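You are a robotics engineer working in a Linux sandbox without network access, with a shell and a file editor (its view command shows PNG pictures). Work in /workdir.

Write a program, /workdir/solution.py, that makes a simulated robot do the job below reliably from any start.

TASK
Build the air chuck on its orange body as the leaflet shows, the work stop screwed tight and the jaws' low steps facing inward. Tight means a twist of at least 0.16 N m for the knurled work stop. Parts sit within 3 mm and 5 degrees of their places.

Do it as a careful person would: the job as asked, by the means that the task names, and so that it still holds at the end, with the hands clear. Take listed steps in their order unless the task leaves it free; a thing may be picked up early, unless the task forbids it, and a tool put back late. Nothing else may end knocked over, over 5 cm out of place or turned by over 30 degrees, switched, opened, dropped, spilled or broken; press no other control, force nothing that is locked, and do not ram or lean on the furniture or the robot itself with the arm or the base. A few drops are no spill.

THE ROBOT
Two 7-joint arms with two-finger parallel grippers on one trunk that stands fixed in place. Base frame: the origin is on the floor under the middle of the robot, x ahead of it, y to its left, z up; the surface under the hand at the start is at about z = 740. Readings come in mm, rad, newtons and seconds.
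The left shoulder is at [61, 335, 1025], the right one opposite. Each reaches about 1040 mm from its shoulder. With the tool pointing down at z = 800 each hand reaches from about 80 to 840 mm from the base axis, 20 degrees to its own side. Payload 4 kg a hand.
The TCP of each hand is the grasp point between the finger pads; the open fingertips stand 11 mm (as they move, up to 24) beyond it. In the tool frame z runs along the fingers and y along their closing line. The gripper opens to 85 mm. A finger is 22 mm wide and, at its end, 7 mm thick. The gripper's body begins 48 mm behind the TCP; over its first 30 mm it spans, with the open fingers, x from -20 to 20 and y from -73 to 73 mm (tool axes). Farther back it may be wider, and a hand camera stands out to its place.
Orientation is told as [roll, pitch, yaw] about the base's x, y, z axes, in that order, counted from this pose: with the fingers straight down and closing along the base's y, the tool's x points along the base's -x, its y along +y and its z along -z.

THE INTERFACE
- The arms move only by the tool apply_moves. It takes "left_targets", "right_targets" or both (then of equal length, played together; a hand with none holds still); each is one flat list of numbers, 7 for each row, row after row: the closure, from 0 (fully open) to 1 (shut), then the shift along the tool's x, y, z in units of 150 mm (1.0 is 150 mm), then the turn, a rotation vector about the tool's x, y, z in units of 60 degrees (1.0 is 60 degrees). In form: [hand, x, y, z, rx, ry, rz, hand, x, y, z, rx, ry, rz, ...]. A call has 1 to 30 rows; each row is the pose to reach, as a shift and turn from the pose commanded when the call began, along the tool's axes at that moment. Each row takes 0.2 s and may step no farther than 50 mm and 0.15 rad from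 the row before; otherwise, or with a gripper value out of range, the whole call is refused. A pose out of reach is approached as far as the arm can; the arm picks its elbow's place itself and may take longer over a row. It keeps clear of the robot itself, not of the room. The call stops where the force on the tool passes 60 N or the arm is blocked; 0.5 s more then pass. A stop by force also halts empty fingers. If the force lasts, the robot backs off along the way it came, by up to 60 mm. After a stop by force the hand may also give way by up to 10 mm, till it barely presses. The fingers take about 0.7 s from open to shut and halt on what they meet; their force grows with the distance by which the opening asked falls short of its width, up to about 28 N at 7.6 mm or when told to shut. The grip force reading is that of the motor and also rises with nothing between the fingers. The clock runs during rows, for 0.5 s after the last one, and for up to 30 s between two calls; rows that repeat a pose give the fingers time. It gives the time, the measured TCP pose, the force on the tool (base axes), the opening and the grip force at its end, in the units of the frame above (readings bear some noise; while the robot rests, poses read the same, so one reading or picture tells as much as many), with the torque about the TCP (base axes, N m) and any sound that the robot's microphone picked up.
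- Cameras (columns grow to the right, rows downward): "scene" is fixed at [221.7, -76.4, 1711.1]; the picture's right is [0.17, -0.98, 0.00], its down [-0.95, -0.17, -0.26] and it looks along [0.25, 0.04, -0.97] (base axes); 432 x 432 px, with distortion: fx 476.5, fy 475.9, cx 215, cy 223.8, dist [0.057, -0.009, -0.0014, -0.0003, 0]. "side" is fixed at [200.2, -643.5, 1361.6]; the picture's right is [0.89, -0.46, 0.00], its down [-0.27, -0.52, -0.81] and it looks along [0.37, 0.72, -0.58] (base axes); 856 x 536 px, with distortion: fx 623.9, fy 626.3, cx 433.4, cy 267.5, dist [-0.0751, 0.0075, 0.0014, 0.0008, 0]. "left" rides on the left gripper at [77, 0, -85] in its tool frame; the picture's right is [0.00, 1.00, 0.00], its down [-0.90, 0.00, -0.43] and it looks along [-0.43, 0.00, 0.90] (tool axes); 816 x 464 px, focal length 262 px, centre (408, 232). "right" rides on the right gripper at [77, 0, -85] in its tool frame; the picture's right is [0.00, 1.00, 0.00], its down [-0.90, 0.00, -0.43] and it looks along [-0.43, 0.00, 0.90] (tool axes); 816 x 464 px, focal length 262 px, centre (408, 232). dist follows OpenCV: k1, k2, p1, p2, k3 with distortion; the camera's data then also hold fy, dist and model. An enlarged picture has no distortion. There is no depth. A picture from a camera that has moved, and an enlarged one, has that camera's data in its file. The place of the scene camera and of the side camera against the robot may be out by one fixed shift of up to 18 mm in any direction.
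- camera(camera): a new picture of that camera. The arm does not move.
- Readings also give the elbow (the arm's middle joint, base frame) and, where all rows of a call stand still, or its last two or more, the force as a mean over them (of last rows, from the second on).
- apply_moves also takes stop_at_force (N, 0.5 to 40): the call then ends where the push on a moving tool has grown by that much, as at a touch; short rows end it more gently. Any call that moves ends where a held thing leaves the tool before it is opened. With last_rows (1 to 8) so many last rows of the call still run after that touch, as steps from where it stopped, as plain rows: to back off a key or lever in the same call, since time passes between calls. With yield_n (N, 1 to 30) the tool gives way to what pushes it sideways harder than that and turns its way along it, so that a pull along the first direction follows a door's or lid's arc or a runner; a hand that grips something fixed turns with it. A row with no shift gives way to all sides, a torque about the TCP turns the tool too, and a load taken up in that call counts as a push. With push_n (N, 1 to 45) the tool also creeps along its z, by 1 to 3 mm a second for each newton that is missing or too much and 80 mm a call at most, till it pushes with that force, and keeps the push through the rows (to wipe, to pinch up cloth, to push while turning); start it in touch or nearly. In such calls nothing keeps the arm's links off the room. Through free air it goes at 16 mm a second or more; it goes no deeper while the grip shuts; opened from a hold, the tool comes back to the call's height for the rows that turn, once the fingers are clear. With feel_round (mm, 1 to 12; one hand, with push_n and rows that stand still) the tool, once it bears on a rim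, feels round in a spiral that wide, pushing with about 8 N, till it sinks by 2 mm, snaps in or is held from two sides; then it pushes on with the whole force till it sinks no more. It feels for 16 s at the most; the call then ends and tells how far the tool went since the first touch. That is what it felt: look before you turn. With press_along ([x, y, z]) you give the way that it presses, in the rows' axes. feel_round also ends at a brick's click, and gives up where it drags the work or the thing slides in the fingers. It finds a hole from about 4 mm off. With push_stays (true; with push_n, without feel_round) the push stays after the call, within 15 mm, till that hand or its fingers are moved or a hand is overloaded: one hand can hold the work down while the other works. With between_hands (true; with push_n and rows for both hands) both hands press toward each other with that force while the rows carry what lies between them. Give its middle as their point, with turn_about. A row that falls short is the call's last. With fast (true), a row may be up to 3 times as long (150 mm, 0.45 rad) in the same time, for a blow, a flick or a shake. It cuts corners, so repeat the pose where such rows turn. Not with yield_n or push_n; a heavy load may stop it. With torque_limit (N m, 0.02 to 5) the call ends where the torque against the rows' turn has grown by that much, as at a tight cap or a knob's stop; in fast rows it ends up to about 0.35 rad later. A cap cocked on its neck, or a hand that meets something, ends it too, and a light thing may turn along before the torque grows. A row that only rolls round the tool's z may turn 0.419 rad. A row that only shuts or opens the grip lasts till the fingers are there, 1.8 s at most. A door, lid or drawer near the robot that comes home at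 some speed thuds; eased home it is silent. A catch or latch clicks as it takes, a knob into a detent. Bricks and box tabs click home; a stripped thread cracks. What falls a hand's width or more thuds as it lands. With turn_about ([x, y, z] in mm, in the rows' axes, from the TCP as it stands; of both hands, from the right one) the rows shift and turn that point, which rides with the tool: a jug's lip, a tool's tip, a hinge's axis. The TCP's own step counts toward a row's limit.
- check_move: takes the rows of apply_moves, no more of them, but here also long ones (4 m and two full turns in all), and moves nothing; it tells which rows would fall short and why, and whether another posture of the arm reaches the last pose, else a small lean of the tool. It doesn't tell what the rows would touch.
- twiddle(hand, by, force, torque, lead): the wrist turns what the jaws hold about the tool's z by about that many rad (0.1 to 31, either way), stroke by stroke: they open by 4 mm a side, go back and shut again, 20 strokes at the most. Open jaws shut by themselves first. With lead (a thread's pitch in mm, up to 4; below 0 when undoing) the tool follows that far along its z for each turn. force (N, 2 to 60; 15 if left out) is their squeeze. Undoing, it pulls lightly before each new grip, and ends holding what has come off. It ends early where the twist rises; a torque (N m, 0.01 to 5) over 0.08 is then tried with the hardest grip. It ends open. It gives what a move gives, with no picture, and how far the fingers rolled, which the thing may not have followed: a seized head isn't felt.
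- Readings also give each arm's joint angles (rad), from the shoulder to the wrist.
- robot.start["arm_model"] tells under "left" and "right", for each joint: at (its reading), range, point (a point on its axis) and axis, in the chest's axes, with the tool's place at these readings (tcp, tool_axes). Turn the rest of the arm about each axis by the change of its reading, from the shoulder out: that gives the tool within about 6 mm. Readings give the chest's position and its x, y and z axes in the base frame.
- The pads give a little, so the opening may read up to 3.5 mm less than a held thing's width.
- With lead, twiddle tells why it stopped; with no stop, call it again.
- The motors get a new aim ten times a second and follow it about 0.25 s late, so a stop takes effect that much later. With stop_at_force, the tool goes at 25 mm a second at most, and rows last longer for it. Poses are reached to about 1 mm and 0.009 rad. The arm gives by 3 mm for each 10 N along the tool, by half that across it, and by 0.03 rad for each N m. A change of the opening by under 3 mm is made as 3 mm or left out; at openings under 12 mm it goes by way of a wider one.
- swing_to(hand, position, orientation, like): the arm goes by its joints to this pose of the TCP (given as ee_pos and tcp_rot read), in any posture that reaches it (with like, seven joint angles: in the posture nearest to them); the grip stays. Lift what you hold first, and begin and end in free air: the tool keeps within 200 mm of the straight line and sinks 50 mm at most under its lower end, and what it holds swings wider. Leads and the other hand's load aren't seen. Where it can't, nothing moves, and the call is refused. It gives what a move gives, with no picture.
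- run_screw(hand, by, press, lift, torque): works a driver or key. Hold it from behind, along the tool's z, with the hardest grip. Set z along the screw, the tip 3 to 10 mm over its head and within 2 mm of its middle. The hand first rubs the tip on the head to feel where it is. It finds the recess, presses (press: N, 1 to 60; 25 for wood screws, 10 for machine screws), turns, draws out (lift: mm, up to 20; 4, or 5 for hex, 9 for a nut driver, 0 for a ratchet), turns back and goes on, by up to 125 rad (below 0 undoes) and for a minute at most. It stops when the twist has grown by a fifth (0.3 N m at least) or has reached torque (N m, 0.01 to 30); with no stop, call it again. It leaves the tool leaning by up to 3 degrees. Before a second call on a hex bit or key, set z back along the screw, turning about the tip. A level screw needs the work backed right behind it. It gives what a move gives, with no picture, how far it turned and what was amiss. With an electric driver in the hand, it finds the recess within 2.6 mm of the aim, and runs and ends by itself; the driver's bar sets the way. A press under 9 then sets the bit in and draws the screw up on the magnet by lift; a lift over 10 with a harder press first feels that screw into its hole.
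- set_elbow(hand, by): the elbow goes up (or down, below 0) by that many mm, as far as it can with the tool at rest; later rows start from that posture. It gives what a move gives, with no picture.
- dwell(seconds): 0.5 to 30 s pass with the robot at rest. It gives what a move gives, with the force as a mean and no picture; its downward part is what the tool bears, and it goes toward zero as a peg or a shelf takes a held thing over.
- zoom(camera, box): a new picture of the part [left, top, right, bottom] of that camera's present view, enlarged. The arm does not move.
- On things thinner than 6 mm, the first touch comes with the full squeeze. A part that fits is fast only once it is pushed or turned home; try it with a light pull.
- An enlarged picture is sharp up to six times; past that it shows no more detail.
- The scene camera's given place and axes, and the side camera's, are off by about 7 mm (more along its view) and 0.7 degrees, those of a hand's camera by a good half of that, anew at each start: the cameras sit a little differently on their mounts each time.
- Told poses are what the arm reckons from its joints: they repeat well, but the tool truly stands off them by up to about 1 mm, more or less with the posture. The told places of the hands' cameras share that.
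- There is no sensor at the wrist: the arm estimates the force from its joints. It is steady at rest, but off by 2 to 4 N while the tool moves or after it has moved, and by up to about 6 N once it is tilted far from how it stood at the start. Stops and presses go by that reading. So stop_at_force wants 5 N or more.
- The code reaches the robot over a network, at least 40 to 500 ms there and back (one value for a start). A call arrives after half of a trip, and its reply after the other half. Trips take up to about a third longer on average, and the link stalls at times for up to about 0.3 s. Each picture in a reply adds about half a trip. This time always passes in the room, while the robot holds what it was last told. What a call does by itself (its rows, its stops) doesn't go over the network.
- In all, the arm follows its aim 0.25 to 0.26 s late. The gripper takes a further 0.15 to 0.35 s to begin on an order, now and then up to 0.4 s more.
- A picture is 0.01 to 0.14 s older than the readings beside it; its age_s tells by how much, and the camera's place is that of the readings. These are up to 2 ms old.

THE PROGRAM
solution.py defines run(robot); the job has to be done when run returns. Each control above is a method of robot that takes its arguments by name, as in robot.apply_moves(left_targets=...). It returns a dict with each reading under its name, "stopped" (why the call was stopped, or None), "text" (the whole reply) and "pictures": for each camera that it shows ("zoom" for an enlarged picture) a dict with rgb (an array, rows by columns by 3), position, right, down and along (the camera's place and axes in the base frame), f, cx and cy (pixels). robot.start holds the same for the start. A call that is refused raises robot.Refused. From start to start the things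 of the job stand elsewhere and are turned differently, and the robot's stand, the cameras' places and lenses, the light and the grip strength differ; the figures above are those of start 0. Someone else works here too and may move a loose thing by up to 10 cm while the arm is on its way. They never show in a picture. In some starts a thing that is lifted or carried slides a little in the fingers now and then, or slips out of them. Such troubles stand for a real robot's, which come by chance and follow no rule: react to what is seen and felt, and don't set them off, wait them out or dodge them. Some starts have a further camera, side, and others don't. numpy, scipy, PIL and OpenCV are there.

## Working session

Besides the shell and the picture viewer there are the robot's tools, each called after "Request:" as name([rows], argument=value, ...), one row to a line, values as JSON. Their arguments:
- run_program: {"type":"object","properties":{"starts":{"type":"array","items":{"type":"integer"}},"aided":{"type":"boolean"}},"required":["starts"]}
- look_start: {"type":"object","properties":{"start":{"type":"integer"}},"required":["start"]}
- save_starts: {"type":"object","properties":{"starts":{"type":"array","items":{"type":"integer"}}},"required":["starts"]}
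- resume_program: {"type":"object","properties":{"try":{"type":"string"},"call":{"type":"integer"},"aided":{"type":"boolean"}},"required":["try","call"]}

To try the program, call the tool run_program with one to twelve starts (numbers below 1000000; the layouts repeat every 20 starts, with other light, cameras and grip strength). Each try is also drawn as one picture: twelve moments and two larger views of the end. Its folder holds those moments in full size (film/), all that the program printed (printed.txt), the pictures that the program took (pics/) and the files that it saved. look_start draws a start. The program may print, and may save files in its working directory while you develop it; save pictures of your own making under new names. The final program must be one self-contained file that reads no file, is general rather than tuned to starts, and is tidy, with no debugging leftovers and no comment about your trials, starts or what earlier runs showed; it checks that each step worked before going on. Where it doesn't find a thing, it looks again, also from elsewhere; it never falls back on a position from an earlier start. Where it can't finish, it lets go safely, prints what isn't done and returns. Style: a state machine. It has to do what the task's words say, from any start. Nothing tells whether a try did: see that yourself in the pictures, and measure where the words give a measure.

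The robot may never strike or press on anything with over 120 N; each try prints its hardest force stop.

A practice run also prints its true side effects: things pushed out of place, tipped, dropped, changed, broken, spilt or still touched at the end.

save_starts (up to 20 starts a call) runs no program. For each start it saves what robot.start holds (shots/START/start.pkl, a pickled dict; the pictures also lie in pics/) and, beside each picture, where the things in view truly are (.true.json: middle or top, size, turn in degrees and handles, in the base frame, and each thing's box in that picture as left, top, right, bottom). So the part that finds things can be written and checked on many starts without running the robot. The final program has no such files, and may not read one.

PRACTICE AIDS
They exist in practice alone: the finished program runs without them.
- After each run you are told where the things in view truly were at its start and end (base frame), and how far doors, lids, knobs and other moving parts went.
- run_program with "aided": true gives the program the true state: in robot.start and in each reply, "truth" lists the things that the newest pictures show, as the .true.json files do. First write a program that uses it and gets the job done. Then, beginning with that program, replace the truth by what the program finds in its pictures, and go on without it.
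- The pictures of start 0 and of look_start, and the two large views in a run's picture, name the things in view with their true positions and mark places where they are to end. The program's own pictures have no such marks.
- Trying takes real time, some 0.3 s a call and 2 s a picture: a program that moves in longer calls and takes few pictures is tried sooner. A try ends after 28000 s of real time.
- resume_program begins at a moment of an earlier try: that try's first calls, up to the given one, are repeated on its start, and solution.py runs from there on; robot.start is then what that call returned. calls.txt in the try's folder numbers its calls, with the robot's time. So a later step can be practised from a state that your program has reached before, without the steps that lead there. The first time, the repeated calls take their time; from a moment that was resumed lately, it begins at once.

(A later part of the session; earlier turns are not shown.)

View /workdir/runs/006_start0/film.png

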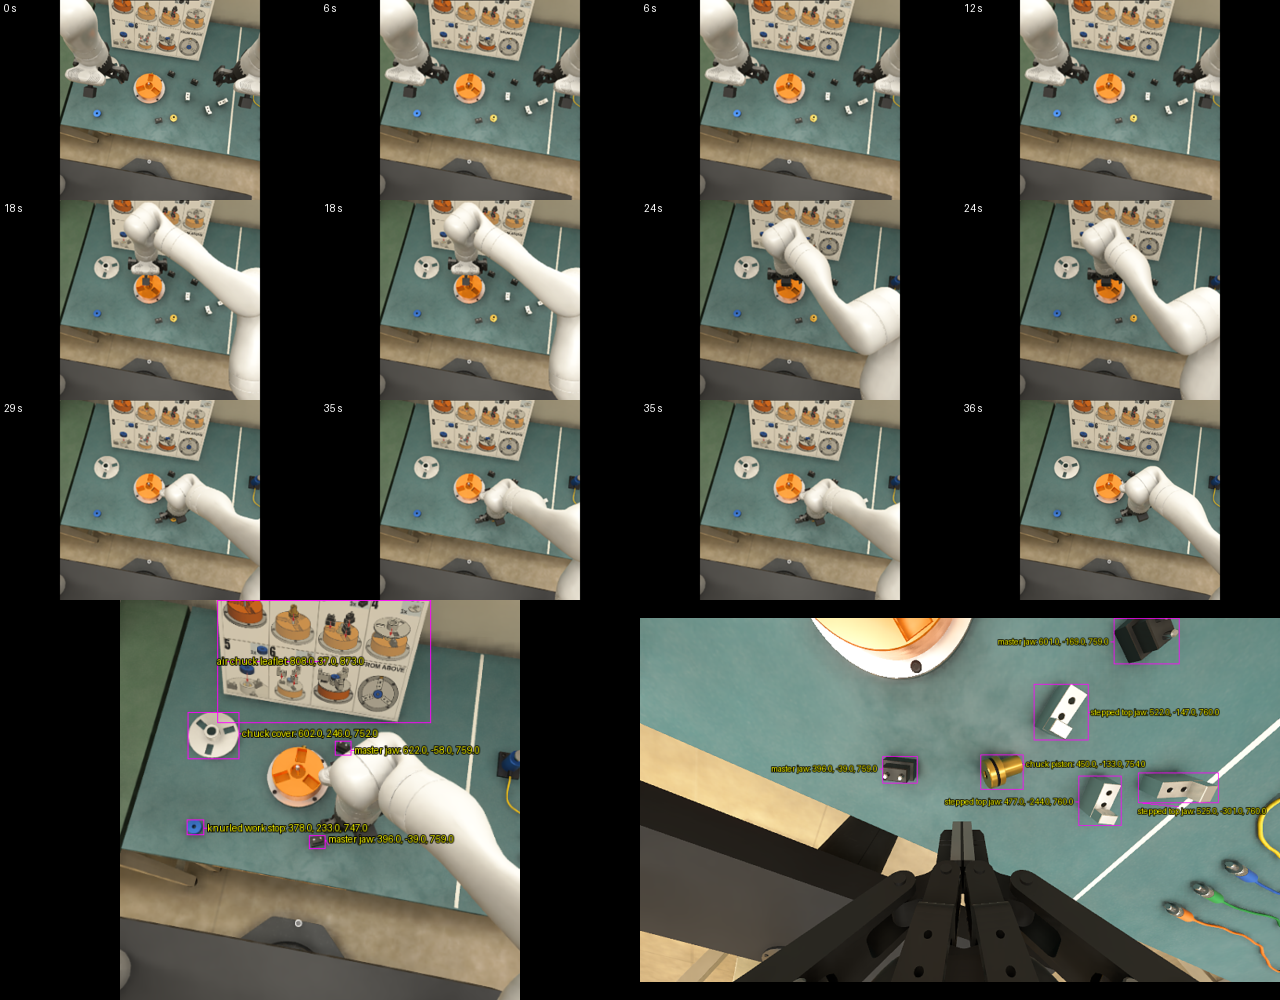

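```bash
cd /workdir; head -60 runs/006_start0/printed.txt | cut -c1-220; cat runs/006_start0/calls.txt | cut -c1-200; ls runs/006_start0/film
```

```text
   l t0.0 [ 440.8  132.2 1072.4] yaw0.002 lean [-2. -2.] w 85.2 0.1 F [0.0, 0.0, 0.0] Mz 0.0 q7 2.51  
   r t0.0 [ 480.9 -252.7 1080.9] yaw0.002 lean [ 0. -2.] w 85.2 0.1 F [0.0, 0.0, 0.0] Mz 0.0 q7 2.53  
== calibrate  cpu 0
      #0 pads 0.99 ev0 [ 433.98  127.23 1077.96] yaw 0.0 tilt 0.4
      #1 pads 0.97 ev0 [ 480.51 -252.82 1079.98] yaw 0.3 tilt 0.2
== find_body  cpu 1
      #3 orange body 0.84 ev1667 [536.67  29.97 742.04] yaw -0.1 tilt 0.3
== survey  cpu 2
      #5 piston 0.33 ev-5 [618.03 -56.75 742.23] yaw 0.0 tilt 0.0
      #5 master jaw 0.88 ev354 [624.22 -58.52 741.46] yaw 73.5 tilt 0.3
      #5 work stop 0.41 ev36 [629.18 -59.82 743.01] yaw 0.0 tilt 0.1
      #5 top jaw 0.35 ev17 [619.91 -44.11 741.43] yaw 162.1 tilt 0.1
      #6 piston 0.33 ev-6 [397.81 -32.3  741.71] yaw -0.1 tilt 0.1
      #6 master jaw 0.94 ev488 [398.02 -39.34 740.96] yaw 112.8 tilt 0.3
      #6 work stop 0.29 ev-20 [394.59 -40.54 741.87] yaw 0.0 tilt 0.0
      #6 top jaw 0.43 ev79 [397.42 -32.96 742.19] yaw 112.7 tilt 0.1
      #7 piston 0.90 ev462 [ 419.6  -101.63  741.16] yaw -0.1 tilt 0.3
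      #7 master jaw 0.32 ev-12 [419.79 -98.94 741.51] yaw 173.4 tilt 0.1
      #7 work stop 0.54 ev106 [ 420.02 -103.07  739.86] yaw 0.0 tilt 0.1
      #7 top jaw 0.38 ev34 [418.86 -91.74 741.52] yaw 93.8 tilt 0.1
      #8 piston 0.18 ev-123 [ 529.8  -138.65  741.95] yaw -0.0 tilt 0.0
      #8 master jaw 0.21 ev-93 [ 521.6  -137.45  742.69] yaw 0.7 tilt 0.0
      #8 work stop 0.22 ev-57 [ 528.32 -161.24  742.48] yaw 0.0 tilt 0.0
      #8 top jaw 0.88 ev464 [ 524.05 -147.08  741.86] yaw -176.7 tilt 0.3
      #9 piston 0.32 ev-14 [ 600.14 -159.18  742.09] yaw 0.0 tilt 0.0
      #9 master jaw 0.95 ev442 [ 603.75 -169.61  741.27] yaw 72.5 tilt 0.2
      #9 work stop 0.43 ev52 [ 599.12 -168.49  741.57] yaw -0.0 tilt 0.0
      #9 top jaw 0.35 ev11 [ 586.52 -154.91  741.21] yaw 70.1 tilt 0.0
      #10 cover 0.84 ev1383 [604.19 245.13 741.37] yaw 58.7 tilt 0.3
      #11 piston 0.38 ev38 [380.69 231.58 740.1 ] yaw -0.1 tilt 0.1
      #11 master jaw 0.25 ev-65 [379.81 221.92 741.02] yaw 150.7 tilt 0.0
      #11 work stop 0.65 ev158 [380.7  231.43 742.31] yaw -0.0 tilt 0.0
      #11 top jaw 0.27 ev-44 [375.22 228.81 742.33] yaw -76.5 tilt 0.0
      #12 piston 0.21 ev-99 [ 483.16 -229.18  742.12] yaw -0.0 tilt 0.0
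      #12 master jaw 0.26 ev-56 [ 485.7  -251.97  742.82] yaw 22.5 tilt 0.1
      #12 work stop 0.23 ev-55 [ 484.72 -248.22  741.98] yaw 0.0 tilt 0.0
      #12 top jaw 0.92 ev505 [ 478.57 -243.99  742.49] yaw -156.4 tilt 0.3
      #13 piston 0.24 ev-75 [ 522.69 -289.45  742.27] yaw -0.0 tilt 0.0
      #13 master jaw 0.30 ev-27 [ 526.77 -296.41  741.82] yaw 124.1 tilt 0.0
      #13 work stop 0.27 ev-32 [ 516.04 -282.27  741.69] yaw 0.0 tilt 0.0
      #13 top jaw 0.92 ev470 [ 526.71 -300.96  742.49] yaw -57.4 tilt 0.2
== choose  cpu 12
== level ('right', 'piston', 0) cpu 12
   l t15.1 [ 399.7  400.2 1032.5] yaw0.686 lean [-2.81  0.28] w 85.2 0.1 F [-1.9, 0.0, -1.0] Mz 0.08 q7 2.63  
   r t17.8 [555.8  33.3 895.9] yaw0.149 lean [0. 0.] w 85.2 0.0 F [-1.8, 0.0, -1.4] Mz -0.11 q7 2.26  
      #14 orange body 0.97 ev1829 [534.48  30.76 740.71] yaw 0.4 tilt 0.0
   r t22.4 [525.1  28.7 895.8] yaw-2.307 lean [1.34 1.48] w 85.2 0.0 F [-1.0, -0.5, -0.6] Mz -0.14 q7 -0.02  
   r t24.4 [516.7  26.4 895.2] yaw-2.990 lean [-3.2  -5.55] w 85.2 0.2 F [0.2, -0.7, -1.1] Mz -0.21 q7 -0.63  
      #15 orange body 0.95 ev1785 [534.3   30.77 740.41] yaw 0.4 tilt 0.1
== pick ('right', 'piston', 0) cpu 12
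   r t26.8 [ 418.9 -101.3  856.8] yaw-2.616 lean [ 0.14 -2.23] w 31.6 0.0 F [-0.8, 0.0, 0.0] Mz -0.05 q7 -0.29  
   r t29.4 [ 420.  -102.   817.9] yaw-2.618 lean [-0.87 -0.5 ] w 31.6 0.1 F [-0.9, 0.4, 0.1] Mz -0.08 q7 -0.32  
      #16 piston 0.96 ev488 [ 417.07 -100.96  740.15] yaw -0.3 tilt 0.1
   r t30.9 [ 417.2 -100.3  816.3] yaw-2.627 lean [-1.74 -0.98] w 31.6 0.0 F [-0.4, 0.1, -1.1] Mz -0.15 q7 -0.34  
   r t33.2 [ 417.3 -101.1  784.4] yaw-2.618 lean [-1.73 -1.  ] w 31.6 0.1 F [-0.8, 1.1, -0.3] Mz -0.03 q7 -0.35  
   r t34.6 [ 417.2 -101.   784.5] yaw-2.618 lean [-1.73 -1.  ] w 19.6 27.7 F [-1.1, 1.3, -0.2] Mz -0.02 q7 -0.35  
== carry ('right', 'piston', 0) cpu 13
   r t36.3 [ 417.  -101.4  876.1] yaw-2.618 lean [-0.73 -2.73] w 0.0 21.9 F [-2.3, 0.1, -1.7] Mz -0.18 q7 -0.27 stopped in row 6 (right hand): the held thing left the tool; the commanded pose is now the measured one ['st
carry: the right arm stopped short: stopped in row 6 (right hand): the held thing left the tool; the commanded pose is now the measured one
1 0.1 s zoom
2 0.5 s zoom
3 0.9 s camera
4 1.2 s zoom
5 2.1 s camera
6 2.7 s zoom
7 3.5 s zoom
8 4.7 s zoom
9 5.9 s zoom
10 7.2 s zoom
11 8.2 s zoom
12 9.1 s zoom
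13 10.3 s zoom
14 11.6 s zoom
15 15.1 s apply_moves
16 17.8 s apply_moves
17 17.9 s zoom
18 22.4 s apply_moves
19 24.4 s apply_moves
20 24.5 s zoom
21 26.8 s apply_moves
22 29.4 s apply_moves
23 29.4 s zoom
24 30.9 s apply_moves
25 33.2 s apply_moves
26 34.6 s apply_moves
27 36.3 s apply_moves
00_0s.png
01_6s.png
02_6s.png
03_12s.png
04_18s.png
05_18s.png
06_24s.png
07_24s.png
08_29s.png
09_35s.png
10_35s.png
11_36s.png
```

Request:
run_program(starts=[1,2,3,7])

```text
start 1: the program ran to its end; ended at 337 s after 129 calls; force stops 0; side effects: none; picture: runs/007_start1/film.png
truly, at the start (base frame, mm): chuck piston middle [412.0, 97.0, 759.0], turned 13.0 degrees; chuck cover middle [473.0, 228.0, 752.0], turned 17.0 degrees; master jaw middle [412.0, 11.0, 759.0], turned 65.0 degrees; stepped top jaw middle [357.0, 49.0, 760.0], turned -35.0 degrees; master jaw middle [534.0, -249.0, 759.0], turned 98.0 degrees; stepped top jaw middle [411.0, -96.0, 760.0], turned -131.0 degrees; master jaw middle [656.0, 127.0, 759.0], turned 38.0 degrees; stepped top jaw middle [487.0, -128.0, 760.0], turned 161.0 degrees; knurled work stop middle [362.0, 234.0, 747.0], turned 84.0 degrees; soft jaw pack middle [415.0, 472.0, 750.0], turned -4.0 degrees; air chuck leaflet middle [813.0, 41.0, 873.0], turned -91.0 degrees; brown sample mailer right inner wall middle [400.0, 571.0, 741.0], turned to 0.0 degrees (shut 90.0, open 0.0)
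truly, at the end (base frame, mm): chuck piston middle [535.0, 30.0, 788.0], turned 12.0 degrees; chuck cover middle [535.0, 30.0, 798.0], turned 30.0 degrees; master jaw middle [516.0, -3.0, 789.0], turned 60.0 degrees; stepped top jaw middle [357.0, 49.0, 760.0], turned -35.0 degrees; master jaw middle [516.0, 63.0, 789.0], turned 120.0 degrees; stepped top jaw middle [411.0, -96.0, 760.0], turned -131.0 degrees; master jaw middle [573.0, 30.0, 789.0], turned 0.0 degrees; stepped top jaw middle [487.0, -128.0, 760.0], turned 161.0 degrees; knurled work stop middle [535.0, 30.0, 818.0], turned -120.0 degrees; air chuck leaflet middle [813.0, 41.0, 873.0], turned -91.0 degrees; soft jaw pack middle [415.0, 472.0, 750.0], turned -4.0 degrees; brown sample mailer right inner wall middle [400.0, 571.0, 741.0], turned to 0.0 degrees (shut 90.0, open 0.0); brown sample mailer right wall top middle [400.0, 604.0, 741.0], turned to 0.0 degrees (shut 90.0, open 0.0); brown sample mailer right outer wall middle [400.0, 638.0, 741.0], turned to -0.0 degrees (shut 90.0, open 0.0); brown sample mailer right front ear middle [314.0, 647.0, 741.0], turned to -0.0 degrees (shut 90.0, open 0.0); brown sample mailer right back ear middle [485.0, 647.0, 741.0], turned to 0.0 degrees (shut 90.0, open 0.0)
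truly, parts that move: brown sample mailer right inner wall turns from 90 (shut) to 0 (open) degrees: 0 at the start, 0 to 0 on the way, 0 at the end; brown sample mailer right wall top turns from 90 (shut) to 0 (open) degrees: 0 at the start, 0 to 0 on the way, 0 at the end; brown sample mailer right outer wall turns from 90 (shut) to 0 (open) degrees: -0 at the start, -0 to -0 on the way, -0 at the end; brown sample mailer right front ear turns from 90 (shut) to 0 (open) degrees: -0 at the start, -0 to -0 on the way, -0 at the end; brown sample mailer right back ear turns from 90 (shut) to 0 (open) degrees: 0 at the start, 0 to 0 on the way, 0 at the end; brown sample mailer right lid wing turns from 90 (shut) to 0 (open) degrees: 0 at the start, 0 to 0 on the way, 0 at the end
0.29 -0.32  0.54] [ 0.01 -0.13  0.12]
== choose  cpu 18
== pick ('right', 'work stop', 0) cpu 18
   r t186.9 [534.3  30.9 855.6] yaw0.016 lean [2.   0.03] w 44.3 0.1 F [-0.9, -1.7, 0.0] Mz 0.02 q7 2.28  
   r t191.2 [361.  233.4 855.7] yaw-2.091 lean [-2.35  5.96] w 44.3 0.2 F [0.8, -0.3, 0.5] Mz -0.03 q7 0.00  
   r t193.7 [361.6 233.7 818.4] yaw-2.100 lean [4.61 1.94] w 44.3 0.1 F [-0.3, -2.4, 1.4] Mz 0.11 q7 0.01  
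      #39 work stop 0.83 ev246 [361.86 234.07 739.75] yaw -0.3 tilt 0.2
   r t197.4 [362.1 233.6 766.2] yaw-2.100 lean [-0.8  -5.33] w 44.3 0.0 F [-0.4, -0.9, 0.2] Mz 0.01 q7 0.01  
   r t199.1 [362.2 233.8 766.4] yaw-2.093 lean [-0.76 -5.33] w 31.5 24.8 F [-0.6, -0.6, 2.9] Mz 0.02 q7 0.02  
== carry ('right', 'work stop', 0) cpu 19
   r t201.0 [362.7 234.3 857.5] yaw-2.093 lean [-0.76 -5.33] w 31.5 24.9 F [-0.8, -1.8, -1.0] Mz -0.02 q7 0.01  
   r t203.4 [534.2  28.9 858.4] yaw-2.606 lean [-6.34  0.89] w 31.5 24.9 F [0.5, -0.9, -2.0] Mz 0.02 q7 -0.01  
== aim ('right', 'work stop', 0) cpu 19
      #40 work stop 0.77 ev202 [534.39  28.82 831.61] yaw -29.5 tilt 1.0 d [ 0.49 -0.4  -0.14] [-0.92 -0.56  0.01]
      #41 orange body 0.59 ev130 [534.82  30.33 739.95] yaw 120.6 tilt 0.1 d [ 0.24 -0.39  0.19] [-0.02  0.04  0.  ]
== insert ('right', 'work stop', 0) cpu 19
   r t205.5 [535.5  30.8 856.2] yaw-2.606 lean [6.02 3.57] w 31.5 25.0 F [0.1, 0.7, 0.0] Mz 0.14 q7 0.00  
   r t207.0 [534.3  30.  847.5] yaw-2.606 lean [16.66  5.24] w 31.5 25.3 F [-1.1, -1.4, 0.7] Mz 0.08 q7 0.01  
   r t208.6 [534.8  30.3 843.3] yaw-2.606 lean [10.   10.58] w 31.5 24.8 F [-0.9, -1.5, 1.8] Mz 0.19 q7 0.01  
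      gap 6.56 miss [-0.33  0.16]
== screw ('right', 'work stop', 0) cpu 19
   r t272.5 [535.5  30.8 840.1] yaw0.527 lean [9.79 1.07] w 47.2 0.1 F [0.5, -1.7, -0.2] Mz 0.03 q7 -2.89  ['fingers rolled: 15.708', 'strokes: 6']
   r t333.1 [534.2  30.4 837.3] yaw0.524 lean [ 4.5  -7.79] w 47.2 0.0 F [-1.7, -0.5, 0.3] Mz 0.01 q7 -2.90  ['fingers rolled: 12.566', 'strokes: 5']
      gap 0.56 miss [-0.83 -0.24]
== release ('right', 'work stop', 0) cpu 19
   r t334.4 [534.2  30.4 837.3] yaw0.524 lean [ 4.5  -7.79] w 38.0 0.1 F [-1.7, -0.5, 0.3] Mz 0.01 q7 -2.90  
   r t336.6 [533.5  30.6 841.3] yaw0.007 lean [ 6.01 -1.96] w 38.0 0.0 F [-0.4, -1.7, -0.9] Mz 0.07 q7 -3.06  ['right hand out of reach, approached as far as the arm can: row 5 (row 5: joint 7 at its end (1 is at the shoulder); short by 1.0 mm and 0.157 rad)']
release: the right arm stopped short: out of reach

start 2: the program ran to its end; ended at 520 s after 231 calls; force stops 0; side effects: none; picture: runs/007_start2/film.png
truly, at the start (base frame, mm): chuck piston middle [435.0, 238.0, 759.0], turned -9.0 degrees; chuck cover middle [626.0, 219.0, 752.0], turned 154.0 degrees; master jaw middle [506.0, -120.0, 759.0], turned -96.0 degrees; stepped top jaw middle [545.0, -185.0, 760.0], turned 161.0 degrees; master jaw middle [491.0, -71.0, 759.0], turned 157.0 degrees; stepped top jaw middle [589.0, -347.0, 760.0], turned 8.0 degrees; master jaw middle [469.0, 30.0, 759.0], turned -53.0 degrees; stepped top jaw middle [700.0, -61.0, 760.0], turned -164.0 degrees; knurled work stop middle [431.0, 86.0, 747.0], turned 97.0 degrees; soft jaw pack middle [465.0, 422.0, 750.0], turned -4.0 degrees; brown sample mailer right inner wall middle [450.0, 521.0, 741.0], turned to 0.0 degrees (shut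 90.0, open 0.0); brown sample mailer right wall top middle [450.0, 554.0, 741.0], turned to 0.0 degrees (shut 90.0, open 0.0); brown sample mailer right outer wall middle [450.0, 588.0, 741.0], turned to -0.0 degrees (shut 90.0, open 0.0)
truly, at the end (base frame, mm): chuck piston middle [585.0, -20.0, 788.0], turned -38.0 degrees; chuck cover middle [585.0, -20.0, 798.0], turned 150.0 degrees; master jaw middle [566.0, -53.0, 789.0], turned -120.0 degrees; stepped top jaw middle [565.0, -55.0, 820.0], turned -120.0 degrees; master jaw middle [623.0, -20.0, 789.0], turned 180.0 degrees; stepped top jaw middle [564.0, 16.0, 820.0], turned 120.0 degrees; master jaw middle [566.0, 13.0, 789.0], turned -60.0 degrees; stepped top jaw middle [626.0, -19.0, 820.0], turned 0.0 degrees; knurled work stop middle [585.0, -20.0, 819.0], turned 31.0 degrees; soft jaw pack middle [465.0, 422.0, 750.0], turned -4.0 degrees; brown sample mailer right inner wall middle [450.0, 521.0, 741.0], turned to 0.0 degrees (shut 90.0, open 0.0); orange plug middle [445.0, -558.0, 748.0], turned 0.0 degrees; brown sample mailer right wall top middle [450.0, 554.0, 741.0], turned to 0.0 degrees (shut 90.0, open 0.0); green plug middle [493.0, -558.0, 748.0], turned 0.0 degrees; brown sample mailer right outer wall middle [450.0, 588.0, 741.0], turned to -0.0 degrees (shut 90.0, open 0.0); brown sample mailer right front ear middle [364.0, 597.0, 741.0], turned to -0.0 degrees (shut 90.0, open 0.0)
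truly, parts that move: brown sample mailer right inner wall turns from 90 (shut) to 0 (open) degrees: 0 at the start, 0 to 0 on the way, 0 at the end; brown sample mailer right wall top turns from 90 (shut) to 0 (open) degrees: 0 at the start, 0 to 0 on the way, 0 at the end; brown sample mailer right outer wall turns from 90 (shut) to 0 (open) degrees: -0 at the start, -0 to -0 on the way, -0 at the end; brown sample mailer right front ear turns from 90 (shut) to 0 (open) degrees: -0 at the start, -0 to -0 on the way, -0 at the end; brown sample mailer right back ear turns from 90 (shut) to 0 (open) degrees: 0 at the start, 0 to 0 on the way, 0 at the end; brown sample mailer right lid wing turns from 90 (shut) to 0 (open) degrees: 0 at the start, 0 to 0 on the way, 0 at the end
5] Mz -0.32 q7 -1.49  
   r t482.5 [638.9 -29.  878.5] yaw-1.668 lean [-1.99  0.19] w 30.1 0.1 F [-0.5, -0.9, -2.6] Mz 0.09 q7 0.90  
   r t486.4 [697.  -61.3 879. ] yaw0.286 lean [-6.77  5.31] w 30.1 0.0 F [0.9, -0.7, -1.8] Mz -0.01 q7 2.89  
   r t490.0 [697.4 -61.6 815.2] yaw0.295 lean [2.   3.74] w 30.1 0.0 F [-1.2, 0.4, -1.0] Mz 0.04 q7 2.87  
      #65 top jaw 0.92 ev376 [699.21 -61.26 739.36] yaw -163.3 tilt 0.1
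   r t493.3 [699.2 -61.8 773.3] yaw0.295 lean [ 1.16 -3.83] w 30.1 0.0 F [0.9, -1.9, 0.2] Mz 0.23 q7 2.86  
   r t494.8 [699.3 -61.7 773.6] yaw0.295 lean [ 3.08 -3.25] w 18.0 41.7 F [0.7, -2.1, 0.5] Mz 0.21 q7 2.86  
== carry ('right', 'top jaw', 2) cpu 29
   r t496.9 [699.4 -61.1 888.2] yaw0.295 lean [ 1.16 -3.83] w 18.0 41.6 F [-0.4, -1.3, -2.8] Mz 0.02 q7 2.91  
   r t501.2 [646.4 -30.3 887.3] yaw-2.173 lean [-4.12  2.83] w 18.0 41.3 F [1.5, -1.6, -2.9] Mz 0.02 q7 0.44  
   r t503.6 [625.4 -19.6 888.1] yaw-3.135 lean [-5.03  3.97] w 18.0 41.2 F [1.2, -0.9, -3.9] Mz 0.02 q7 -0.48  
   r t505.4 [626.4 -19.8 870.5] yaw-3.135 lean [-5.03  3.97] w 18.0 41.6 F [-1.3, -1.1, 0.5] Mz 0.02 q7 -0.47  
== aim ('right', 'top jaw', 2) cpu 29
      #66 top jaw 0.91 ev264 [626.05 -19.91 836.45] yaw 0.7 tilt 0.2 d [-0.31  0.43  0.19] [ 0.03 -0.08  0.5 ]
      #67 orange body 0.77 ev293 [584.84 -20.3  739.67] yaw 120.2 tilt 0.1 d [-0.01 -0.24 -0.12] [ 0.04 -0.06  0.  ]
== insert ('right', 'top jaw', 2) cpu 29
   r t507.4 [625.8 -19.6 868.3] yaw-3.143 lean [-6.    3.01] w 18.0 41.3 F [0.5, -0.1, -0.9] Mz -0.02 q7 -0.48  
   r t509.5 [625.9 -19.8 844.6] yaw-3.143 lean [-6.    3.01] w 18.0 41.3 F [0.6, -0.4, -3.0] Mz 0.08 q7 -0.48  
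   r t511.8 [626.4 -19.9 833.6] yaw-3.143 lean [ 3.02 10.  ] w 18.0 42.0 F [-1.1, -0.6, 1.0] Mz 0.05 q7 -0.47  
      gap -0.17 miss [0.21 0.3 ]
== release ('right', 'top jaw', 2) cpu 29
   r t513.1 [626.1 -19.9 831.8] yaw-3.143 lean [ 3.02 10.  ] w 23.9 0.1 F [-1.4, -0.6, -1.2] Mz 0.03 q7 -0.47  
   r t515.1 [626.1 -19.7 875.5] yaw-3.143 lean [-3.99  9.01] w 23.9 0.1 F [0.3, -0.6, -2.2] Mz -0.01 q7 -0.48  
== check ('right', 'top jaw', 2) cpu 29
      #68 top jaw 0.95 ev394 [625.67 -19.58 799.54] yaw 0.1 tilt 0.1 d [ 0.01  0.5  -0.18] [ 0.16  0.16 -0.1 ]
== choose  cpu 29
== finish  cpu 29
   r t517.0 [626.3 -19.9 919.7] yaw-3.143 lean [-3.99  9.01] w 23.9 0.1 F [-0.1, -0.2, -2.0] Mz 0.08 q7 -0.48  
   r t520.1 [ 399.  -399.4 1028.8] yaw-3.688 lean [2.75 0.67] w 23.9 0.1 F [0.3, -0.3, -2.5] Mz 0.03 q7 -0.30  
The chuck is built.

start 3: the program ran to its end; ended at 397 s after 168 calls; force stops 0; side effects: none; picture: runs/007_start3/film.png
truly, at the start (base frame, mm): chuck piston middle [594.0, 118.0, 759.0], turned -41.0 degrees; chuck cover middle [578.0, 261.0, 752.0], turned -179.0 degrees; master jaw middle [527.0, -219.0, 759.0], turned -157.0 degrees; stepped top jaw middle [583.0, -77.0, 760.0], turned 24.0 degrees; master jaw middle [434.0, -334.0, 759.0], turned -26.0 degrees; stepped top jaw middle [520.0, -123.0, 760.0], turned -53.0 degrees; master jaw middle [416.0, -116.0, 759.0], turned 98.0 degrees; stepped top jaw middle [397.0, -30.0, 760.0], turned 155.0 degrees; knurled work stop middle [431.0, 252.0, 747.0], turned -61.0 degrees; blue plug middle [491.0, -507.0, 748.0], turned 0.0 degrees; green plug middle [443.0, -507.0, 748.0], turned 0.0 degrees; air chuck leaflet middle [760.0, 101.0, 873.0], turned -88.0 degrees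; orange plug middle [395.0, -507.0, 748.0], turned 0.0 degrees
truly, at the end (base frame, mm): chuck piston middle [535.0, 30.0, 788.0], turned -41.0 degrees; chuck cover middle [535.0, 30.0, 798.0], turned 150.0 degrees; master jaw middle [516.0, -3.0, 789.0], turned -120.0 degrees; stepped top jaw middle [583.0, -77.0, 760.0], turned 24.0 degrees; master jaw middle [573.0, 30.0, 789.0], turned 0.0 degrees; stepped top jaw middle [520.0, -123.0, 760.0], turned -53.0 degrees; master jaw middle [516.0, 63.0, 789.0], turned 120.0 degrees; stepped top jaw middle [397.0, -30.0, 760.0], turned 155.0 degrees; knurled work stop middle [535.0, 30.0, 818.0], turned 20.0 degrees; air chuck leaflet middle [760.0, 101.0, 873.0], turned -88.0 degrees; orange plug middle [395.0, -507.0, 748.0], turned 0.0 degrees; green plug middle [443.0, -507.0, 748.0], turned 0.0 degrees; blue plug middle [491.0, -507.0, 748.0], turned 0.0 degrees
truly, parts that move: brown sample mailer right inner wall turns from 90 (shut) to 0 (open) degrees: 0 at the start, 0 to 0 on the way, 0 at the end; brown sample mailer right wall top turns from 90 (shut) to 0 (open) degrees: 0 at the start, 0 to 0 on the way, 0 at the end; brown sample mailer right outer wall turns from 90 (shut) to 0 (open) degrees: -0 at the start, -0 to -0 on the way, -0 at the end; brown sample mailer right back ear turns from 90 (shut) to 0 (open) degrees: 0 at the start, 0 to 0 on the way, 0 at the end; brown sample mailer right front ear turns from 90 (shut) to 0 (open) degrees: -0 at the start, -0 to -0 on the way, -0 at the end
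 l t245.9 [474.5 159.5 857.1] yaw2.428 lean [1.31 1.51] w 44.4 0.1 F [2.2, 0.1, -2.1] Mz -0.2 q7 0.27  
   l t249.5 [431.2 254.1 857.3] yaw4.189 lean [ 4.33 -2.5 ] w 44.4 0.2 F [-0.2, -1.4, -1.2] Mz -0.09 q7 -1.00  
   l t252.0 [430.4 253.8 819. ] yaw4.189 lean [-3.46  2.  ] w 44.4 0.0 F [0.1, -0.7, -0.3] Mz 0.0 q7 -0.94  
      #44 work stop 0.79 ev229 [431.07 251.16 740.83] yaw -0.0 tilt 0.1
   l t253.4 [431.3 251.  816.3] yaw4.189 lean [-3.46  2.  ] w 44.4 0.0 F [0.6, -0.2, 0.0] Mz -0.01 q7 -0.95  
   l t256.4 [430.5 251.5 767.2] yaw4.187 lean [5.83 0.09] w 44.4 0.1 F [1.6, -1.0, -2.1] Mz 0.0 q7 -0.90  
   l t258.1 [430.6 251.5 767.4] yaw4.187 lean [5.83 0.09] w 30.8 19.5 F [1.6, -1.0, -2.2] Mz 0.0 q7 -0.90  
== carry ('left', 'work stop', 0) cpu 20
   l t259.9 [431.7 251.5 858.5] yaw4.187 lean [5.83 0.09] w 30.8 19.7 F [1.1, 0.1, -0.4] Mz -0.11 q7 -1.00  
   l t262.2 [535.3  29.5 858.1] yaw3.656 lean [ 6.44 -3.25] w 30.8 19.7 F [0.1, -1.0, -1.4] Mz -0.03 q7 -0.95  
== aim ('left', 'work stop', 0) cpu 20
      #45 work stop 0.74 ev175 [535.57  29.77 828.95] yaw -30.4 tilt 0.6 d [ 0.02  0.77 -2.58] [ 0.44 -0.14 -0.  ]
      #46 orange body 0.45 ev45 [534.35  29.1  740.97] yaw 119.6 tilt 0.3 d [-0.55 -0.75  0.25] [-0.01  0.   -0.  ]
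== insert ('left', 'work stop', 0) cpu 20
   l t263.9 [534.6  30.4 856.2] yaw3.658 lean [-2.61 -1.48] w 30.8 20.1 F [-0.8, -2.2, -1.6] Mz 0.01 q7 -0.94  
   l t265.3 [533.7  29.6 850.1] yaw3.658 lean [-3.62 -7.8 ] w 30.8 19.6 F [-0.5, -1.4, -0.7] Mz -0.01 q7 -0.94  
   l t266.6 [534.1  29.4 847. ] yaw3.658 lean [-3.62 -7.8 ] w 30.8 20.1 F [-0.5, -0.4, 4.3] Mz 0.11 q7 -0.94  
      gap 7.13 miss [-0.01 -0.33]
== screw ('left', 'work stop', 0) cpu 20
   l t332.9 [534.7  29.8 842.8] yaw5.567 lean [-5.48  7.42] w 47.2 0.1 F [0.9, -1.4, -1.5] Mz -0.17 q7 2.79  ['fingers rolled: 16.93', 'strokes: 6']
   l t393.5 [534.5  29.8 840.1] yaw5.573 lean [-3.03  2.61] w 47.2 0.0 F [1.2, -0.9, -0.6] Mz -0.04 q7 2.78  ['fingers rolled: 12.566', 'strokes: 5']
      gap 0.23 miss [-0.33 -0.08]
== release ('left', 'work stop', 0) cpu 20
   l t394.7 [534.5  29.8 840.1] yaw5.573 lean [-3.03  2.61] w 38.4 0.0 F [1.2, -0.7, -0.7] Mz -0.04 q7 2.78  
   l t396.8 [533.7  29.9 846.3] yaw4.981 lean [-1.93 -0.53] w 38.4 0.2 F [0.0, 0.4, -1.4] Mz 0.07 q7 3.06  ['left hand out of reach, approached as far as the arm can: row 5 (row 5: joint 7 at its end (1 is at the shoulder); short by 1.0 mm and 0.087 rad)']
release: the left arm stopped short: out of reach

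start 7: the program ran to its end; ended at 612 s after 221 calls; force stops 0; side effects: none; picture: runs/007_start7/film.png
truly, at the start (base frame, mm): chuck piston middle [470.0, 311.0, 759.0], turned -66.0 degrees; chuck cover middle [502.0, 187.0, 752.0], turned 107.0 degrees; master jaw middle [450.0, -282.0, 759.0], turned 155.0 degrees; stepped top jaw middle [548.0, -94.0, 760.0], turned 117.0 degrees; master jaw middle [474.0, -113.0, 759.0], turned 174.0 degrees; stepped top jaw middle [537.0, -269.0, 760.0], turned 62.0 degrees; master jaw middle [391.0, -148.0, 759.0], turned -48.0 degrees; stepped top jaw middle [389.0, 99.0, 760.0], turned 168.0 degrees; knurled work stop middle [375.0, 313.0, 747.0], turned -37.0 degrees; soft jaw pack middle [415.0, 472.0, 750.0], turned -4.0 degrees; air chuck leaflet middle [788.0, -57.0, 873.0], turned -88.0 degrees; brown sample mailer right inner wall middle [400.0, 571.0, 741.0], turned to 0.0 degrees (shut 90.0, open 0.0)
truly, at the end (base frame, mm): chuck piston middle [535.0, 30.0, 788.0], turned -96.0 degrees; chuck cover middle [535.0, 30.0, 798.0], turned 150.0 degrees; master jaw middle [516.0, -2.0, 789.0], turned -120.0 degrees; stepped top jaw middle [576.0, 30.0, 820.0], turned 0.0 degrees; master jaw middle [573.0, 30.0, 789.0], turned -180.0 degrees; stepped top jaw middle [515.0, -5.0, 820.0], turned -120.0 degrees; master jaw middle [516.0, 63.0, 789.0], turned -60.0 degrees; stepped top jaw middle [515.0, 66.0, 820.0], turned 120.0 degrees; knurled work stop middle [535.0, 30.0, 817.0], turned 172.0 degrees; soft jaw pack middle [415.0, 472.0, 750.0], turned -4.0 degrees; orange plug middle [395.0, -507.0, 748.0], turned 0.0 degrees; green plug middle [443.0, -507.0, 748.0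], turned 0.0 degrees; blue plug middle [491.0, -507.0, 748.0], turned 0.0 degrees; brown sample mailer right inner wall middle [400.0, 571.0, 741.0], turned to 0.0 degrees (shut 90.0, open 0.0); brown sample mailer right wall top middle [400.0, 604.0, 741.0], turned to 0.0 degrees (shut 90.0, open 0.0); brown sample mailer right outer wall middle [400.0, 638.0, 741.0], turned to -0.0 degrees (shut 90.0, open 0.0)
truly, parts that move: brown sample mailer right inner wall turns from 90 (shut) to 0 (open) degrees: 0 at the start, 0 to 0 on the way, 0 at the end; brown sample mailer right wall top turns from 90 (shut) to 0 (open) degrees: 0 at the start, 0 to 0 on the way, 0 at the end; brown sample mailer right outer wall turns from 90 (shut) to 0 (open) degrees: -0 at the start, -0 to -0 on the way, -0 at the end; brown sample mailer right back ear turns from 90 (shut) to 0 (open) degrees: 0 at the start, 0 to 0 on the way, 0 at the end; brown sample mailer right front ear turns from 90 (shut) to 0 (open) degrees: -0 at the start, -0 to -0 on the way, -0 at the end; brown sample mailer right lid wing turns from 90 (shut) to 0 (open) degrees: 0 at the start, 0 to 0 on the way, 0 at the end
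left', 'top jaw', None) cpu 22
      #57 top jaw 0.94 ev405 [450.93 171.47 739.59] yaw 135.6 tilt 0.1 d [ 0.08 -0.13 -0.47] [ 0.04  0.12 -0.12]
== choose  cpu 22
== pick ('left', 'top jaw', 0) cpu 22
   l t577.3 [450.6 171.1 818.9] yaw2.374 lean [-2.16  2.08] w 30.0 0.1 F [1.0, 0.3, 1.3] Mz 0.18 q7 0.36  
   l t578.8 [451.  171.9 818.8] yaw2.365 lean [4.87 9.24] w 30.0 0.0 F [1.1, -0.7, 0.1] Mz 0.13 q7 0.36  
   l t580.3 [451.1 171.6 816.1] yaw2.365 lean [-1.45  4.23] w 30.0 0.0 F [1.7, 0.3, 1.8] Mz 0.13 q7 0.36  
      #58 top jaw 0.93 ev399 [450.89 171.63 739.41] yaw 135.6 tilt 0.1
   l t584.1 [451.  171.5 773.5] yaw2.365 lean [-1.45  4.23] w 30.0 0.2 F [2.4, 1.0, 2.1] Mz 0.25 q7 0.36  
   l t585.7 [451.  171.4 773.7] yaw2.365 lean [ 3.57 -3.5 ] w 17.9 28.8 F [0.1, 0.7, 1.9] Mz 0.23 q7 0.35  
== carry ('left', 'top jaw', 0) cpu 23
   l t588.1 [451.1 171.2 888.1] yaw2.365 lean [ 3.57 -3.5 ] w 17.9 28.7 F [0.6, 0.7, -1.2] Mz 0.01 q7 0.36  
   l t592.8 [577.2  31.1 888.1] yaw0.009 lean [-9.03  2.92] w 17.9 28.7 F [-0.1, 1.1, 0.9] Mz 0.03 q7 2.31  
   l t594.8 [576.2  30.1 870.3] yaw-0.009 lean [-2.02 -1.98] w 17.9 28.6 F [2.5, 0.1, 2.3] Mz 0.09 q7 2.31  
== aim ('left', 'top jaw', 0) cpu 23
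      #59 top jaw 0.84 ev250 [576.49  30.19 836.01] yaw -0.3 tilt 0.4 d [-0.01  0.07  0.  ] [0.12 0.07 0.13]
      #60 orange body 0.21 ev-19 [534.49  29.23 739.77] yaw 0.1 tilt 0.1 d [ 0.19 -0.09 -0.09] [-0. -0.  0.]
== insert ('left', 'top jaw', 0) cpu 23
   l t597.8 [574.7  30.5 868.4] yaw-0.000 lean [-14.  -1.] w 17.9 29.1 F [1.9, 0.7, 2.3] Mz 0.11 q7 2.30  
   l t600.1 [575.2  29.4 844.4] yaw0.000 lean [-7.  5.] w 17.9 28.9 F [1.9, 0.4, -0.4] Mz 0.13 q7 2.29  
   l t602.5 [575.2  29.1 833.8] yaw-0.000 lean [-7. -7.] w 17.9 28.8 F [1.5, 0.8, 5.0] Mz 0.21 q7 2.28  
      gap -0.34 miss [ 0.46 -0.49]
== release ('left', 'top jaw', 0) cpu 23
   l t603.9 [575.   29.1 832.3] yaw-0.000 lean [-7. -5.] w 24.1 0.1 F [2.7, 0.1, 2.2] Mz 0.17 q7 2.27  
   l t606.2 [574.5  29.5 875.2] yaw-0.007 lean [-10.01  -1.93] w 24.1 0.1 F [2.1, -0.7, 1.0] Mz 0.09 q7 2.31  
== check ('left', 'top jaw', 0) cpu 23
      #61 top jaw 0.95 ev394 [575.59  28.83 799.67] yaw 0.0 tilt 0.3 d [ 0.38 -0.64 -0.19] [-0.02 -0.26 -0.06]
== choose  cpu 23
== finish  cpu 23
   l t608.6 [575.   29.3 920.5] yaw-0.007 lean [-10.01  -1.93] w 24.1 0.1 F [3.3, 0.8, 0.9] Mz 0.08 q7 2.33  
   l t611.7 [ 399.   400.3 1030.4] yaw0.712 lean [3.79 3.27] w 24.1 0.2 F [1.5, -1.2, 0.5] Mz 0.09 q7 2.54  
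The chuck is built.
```

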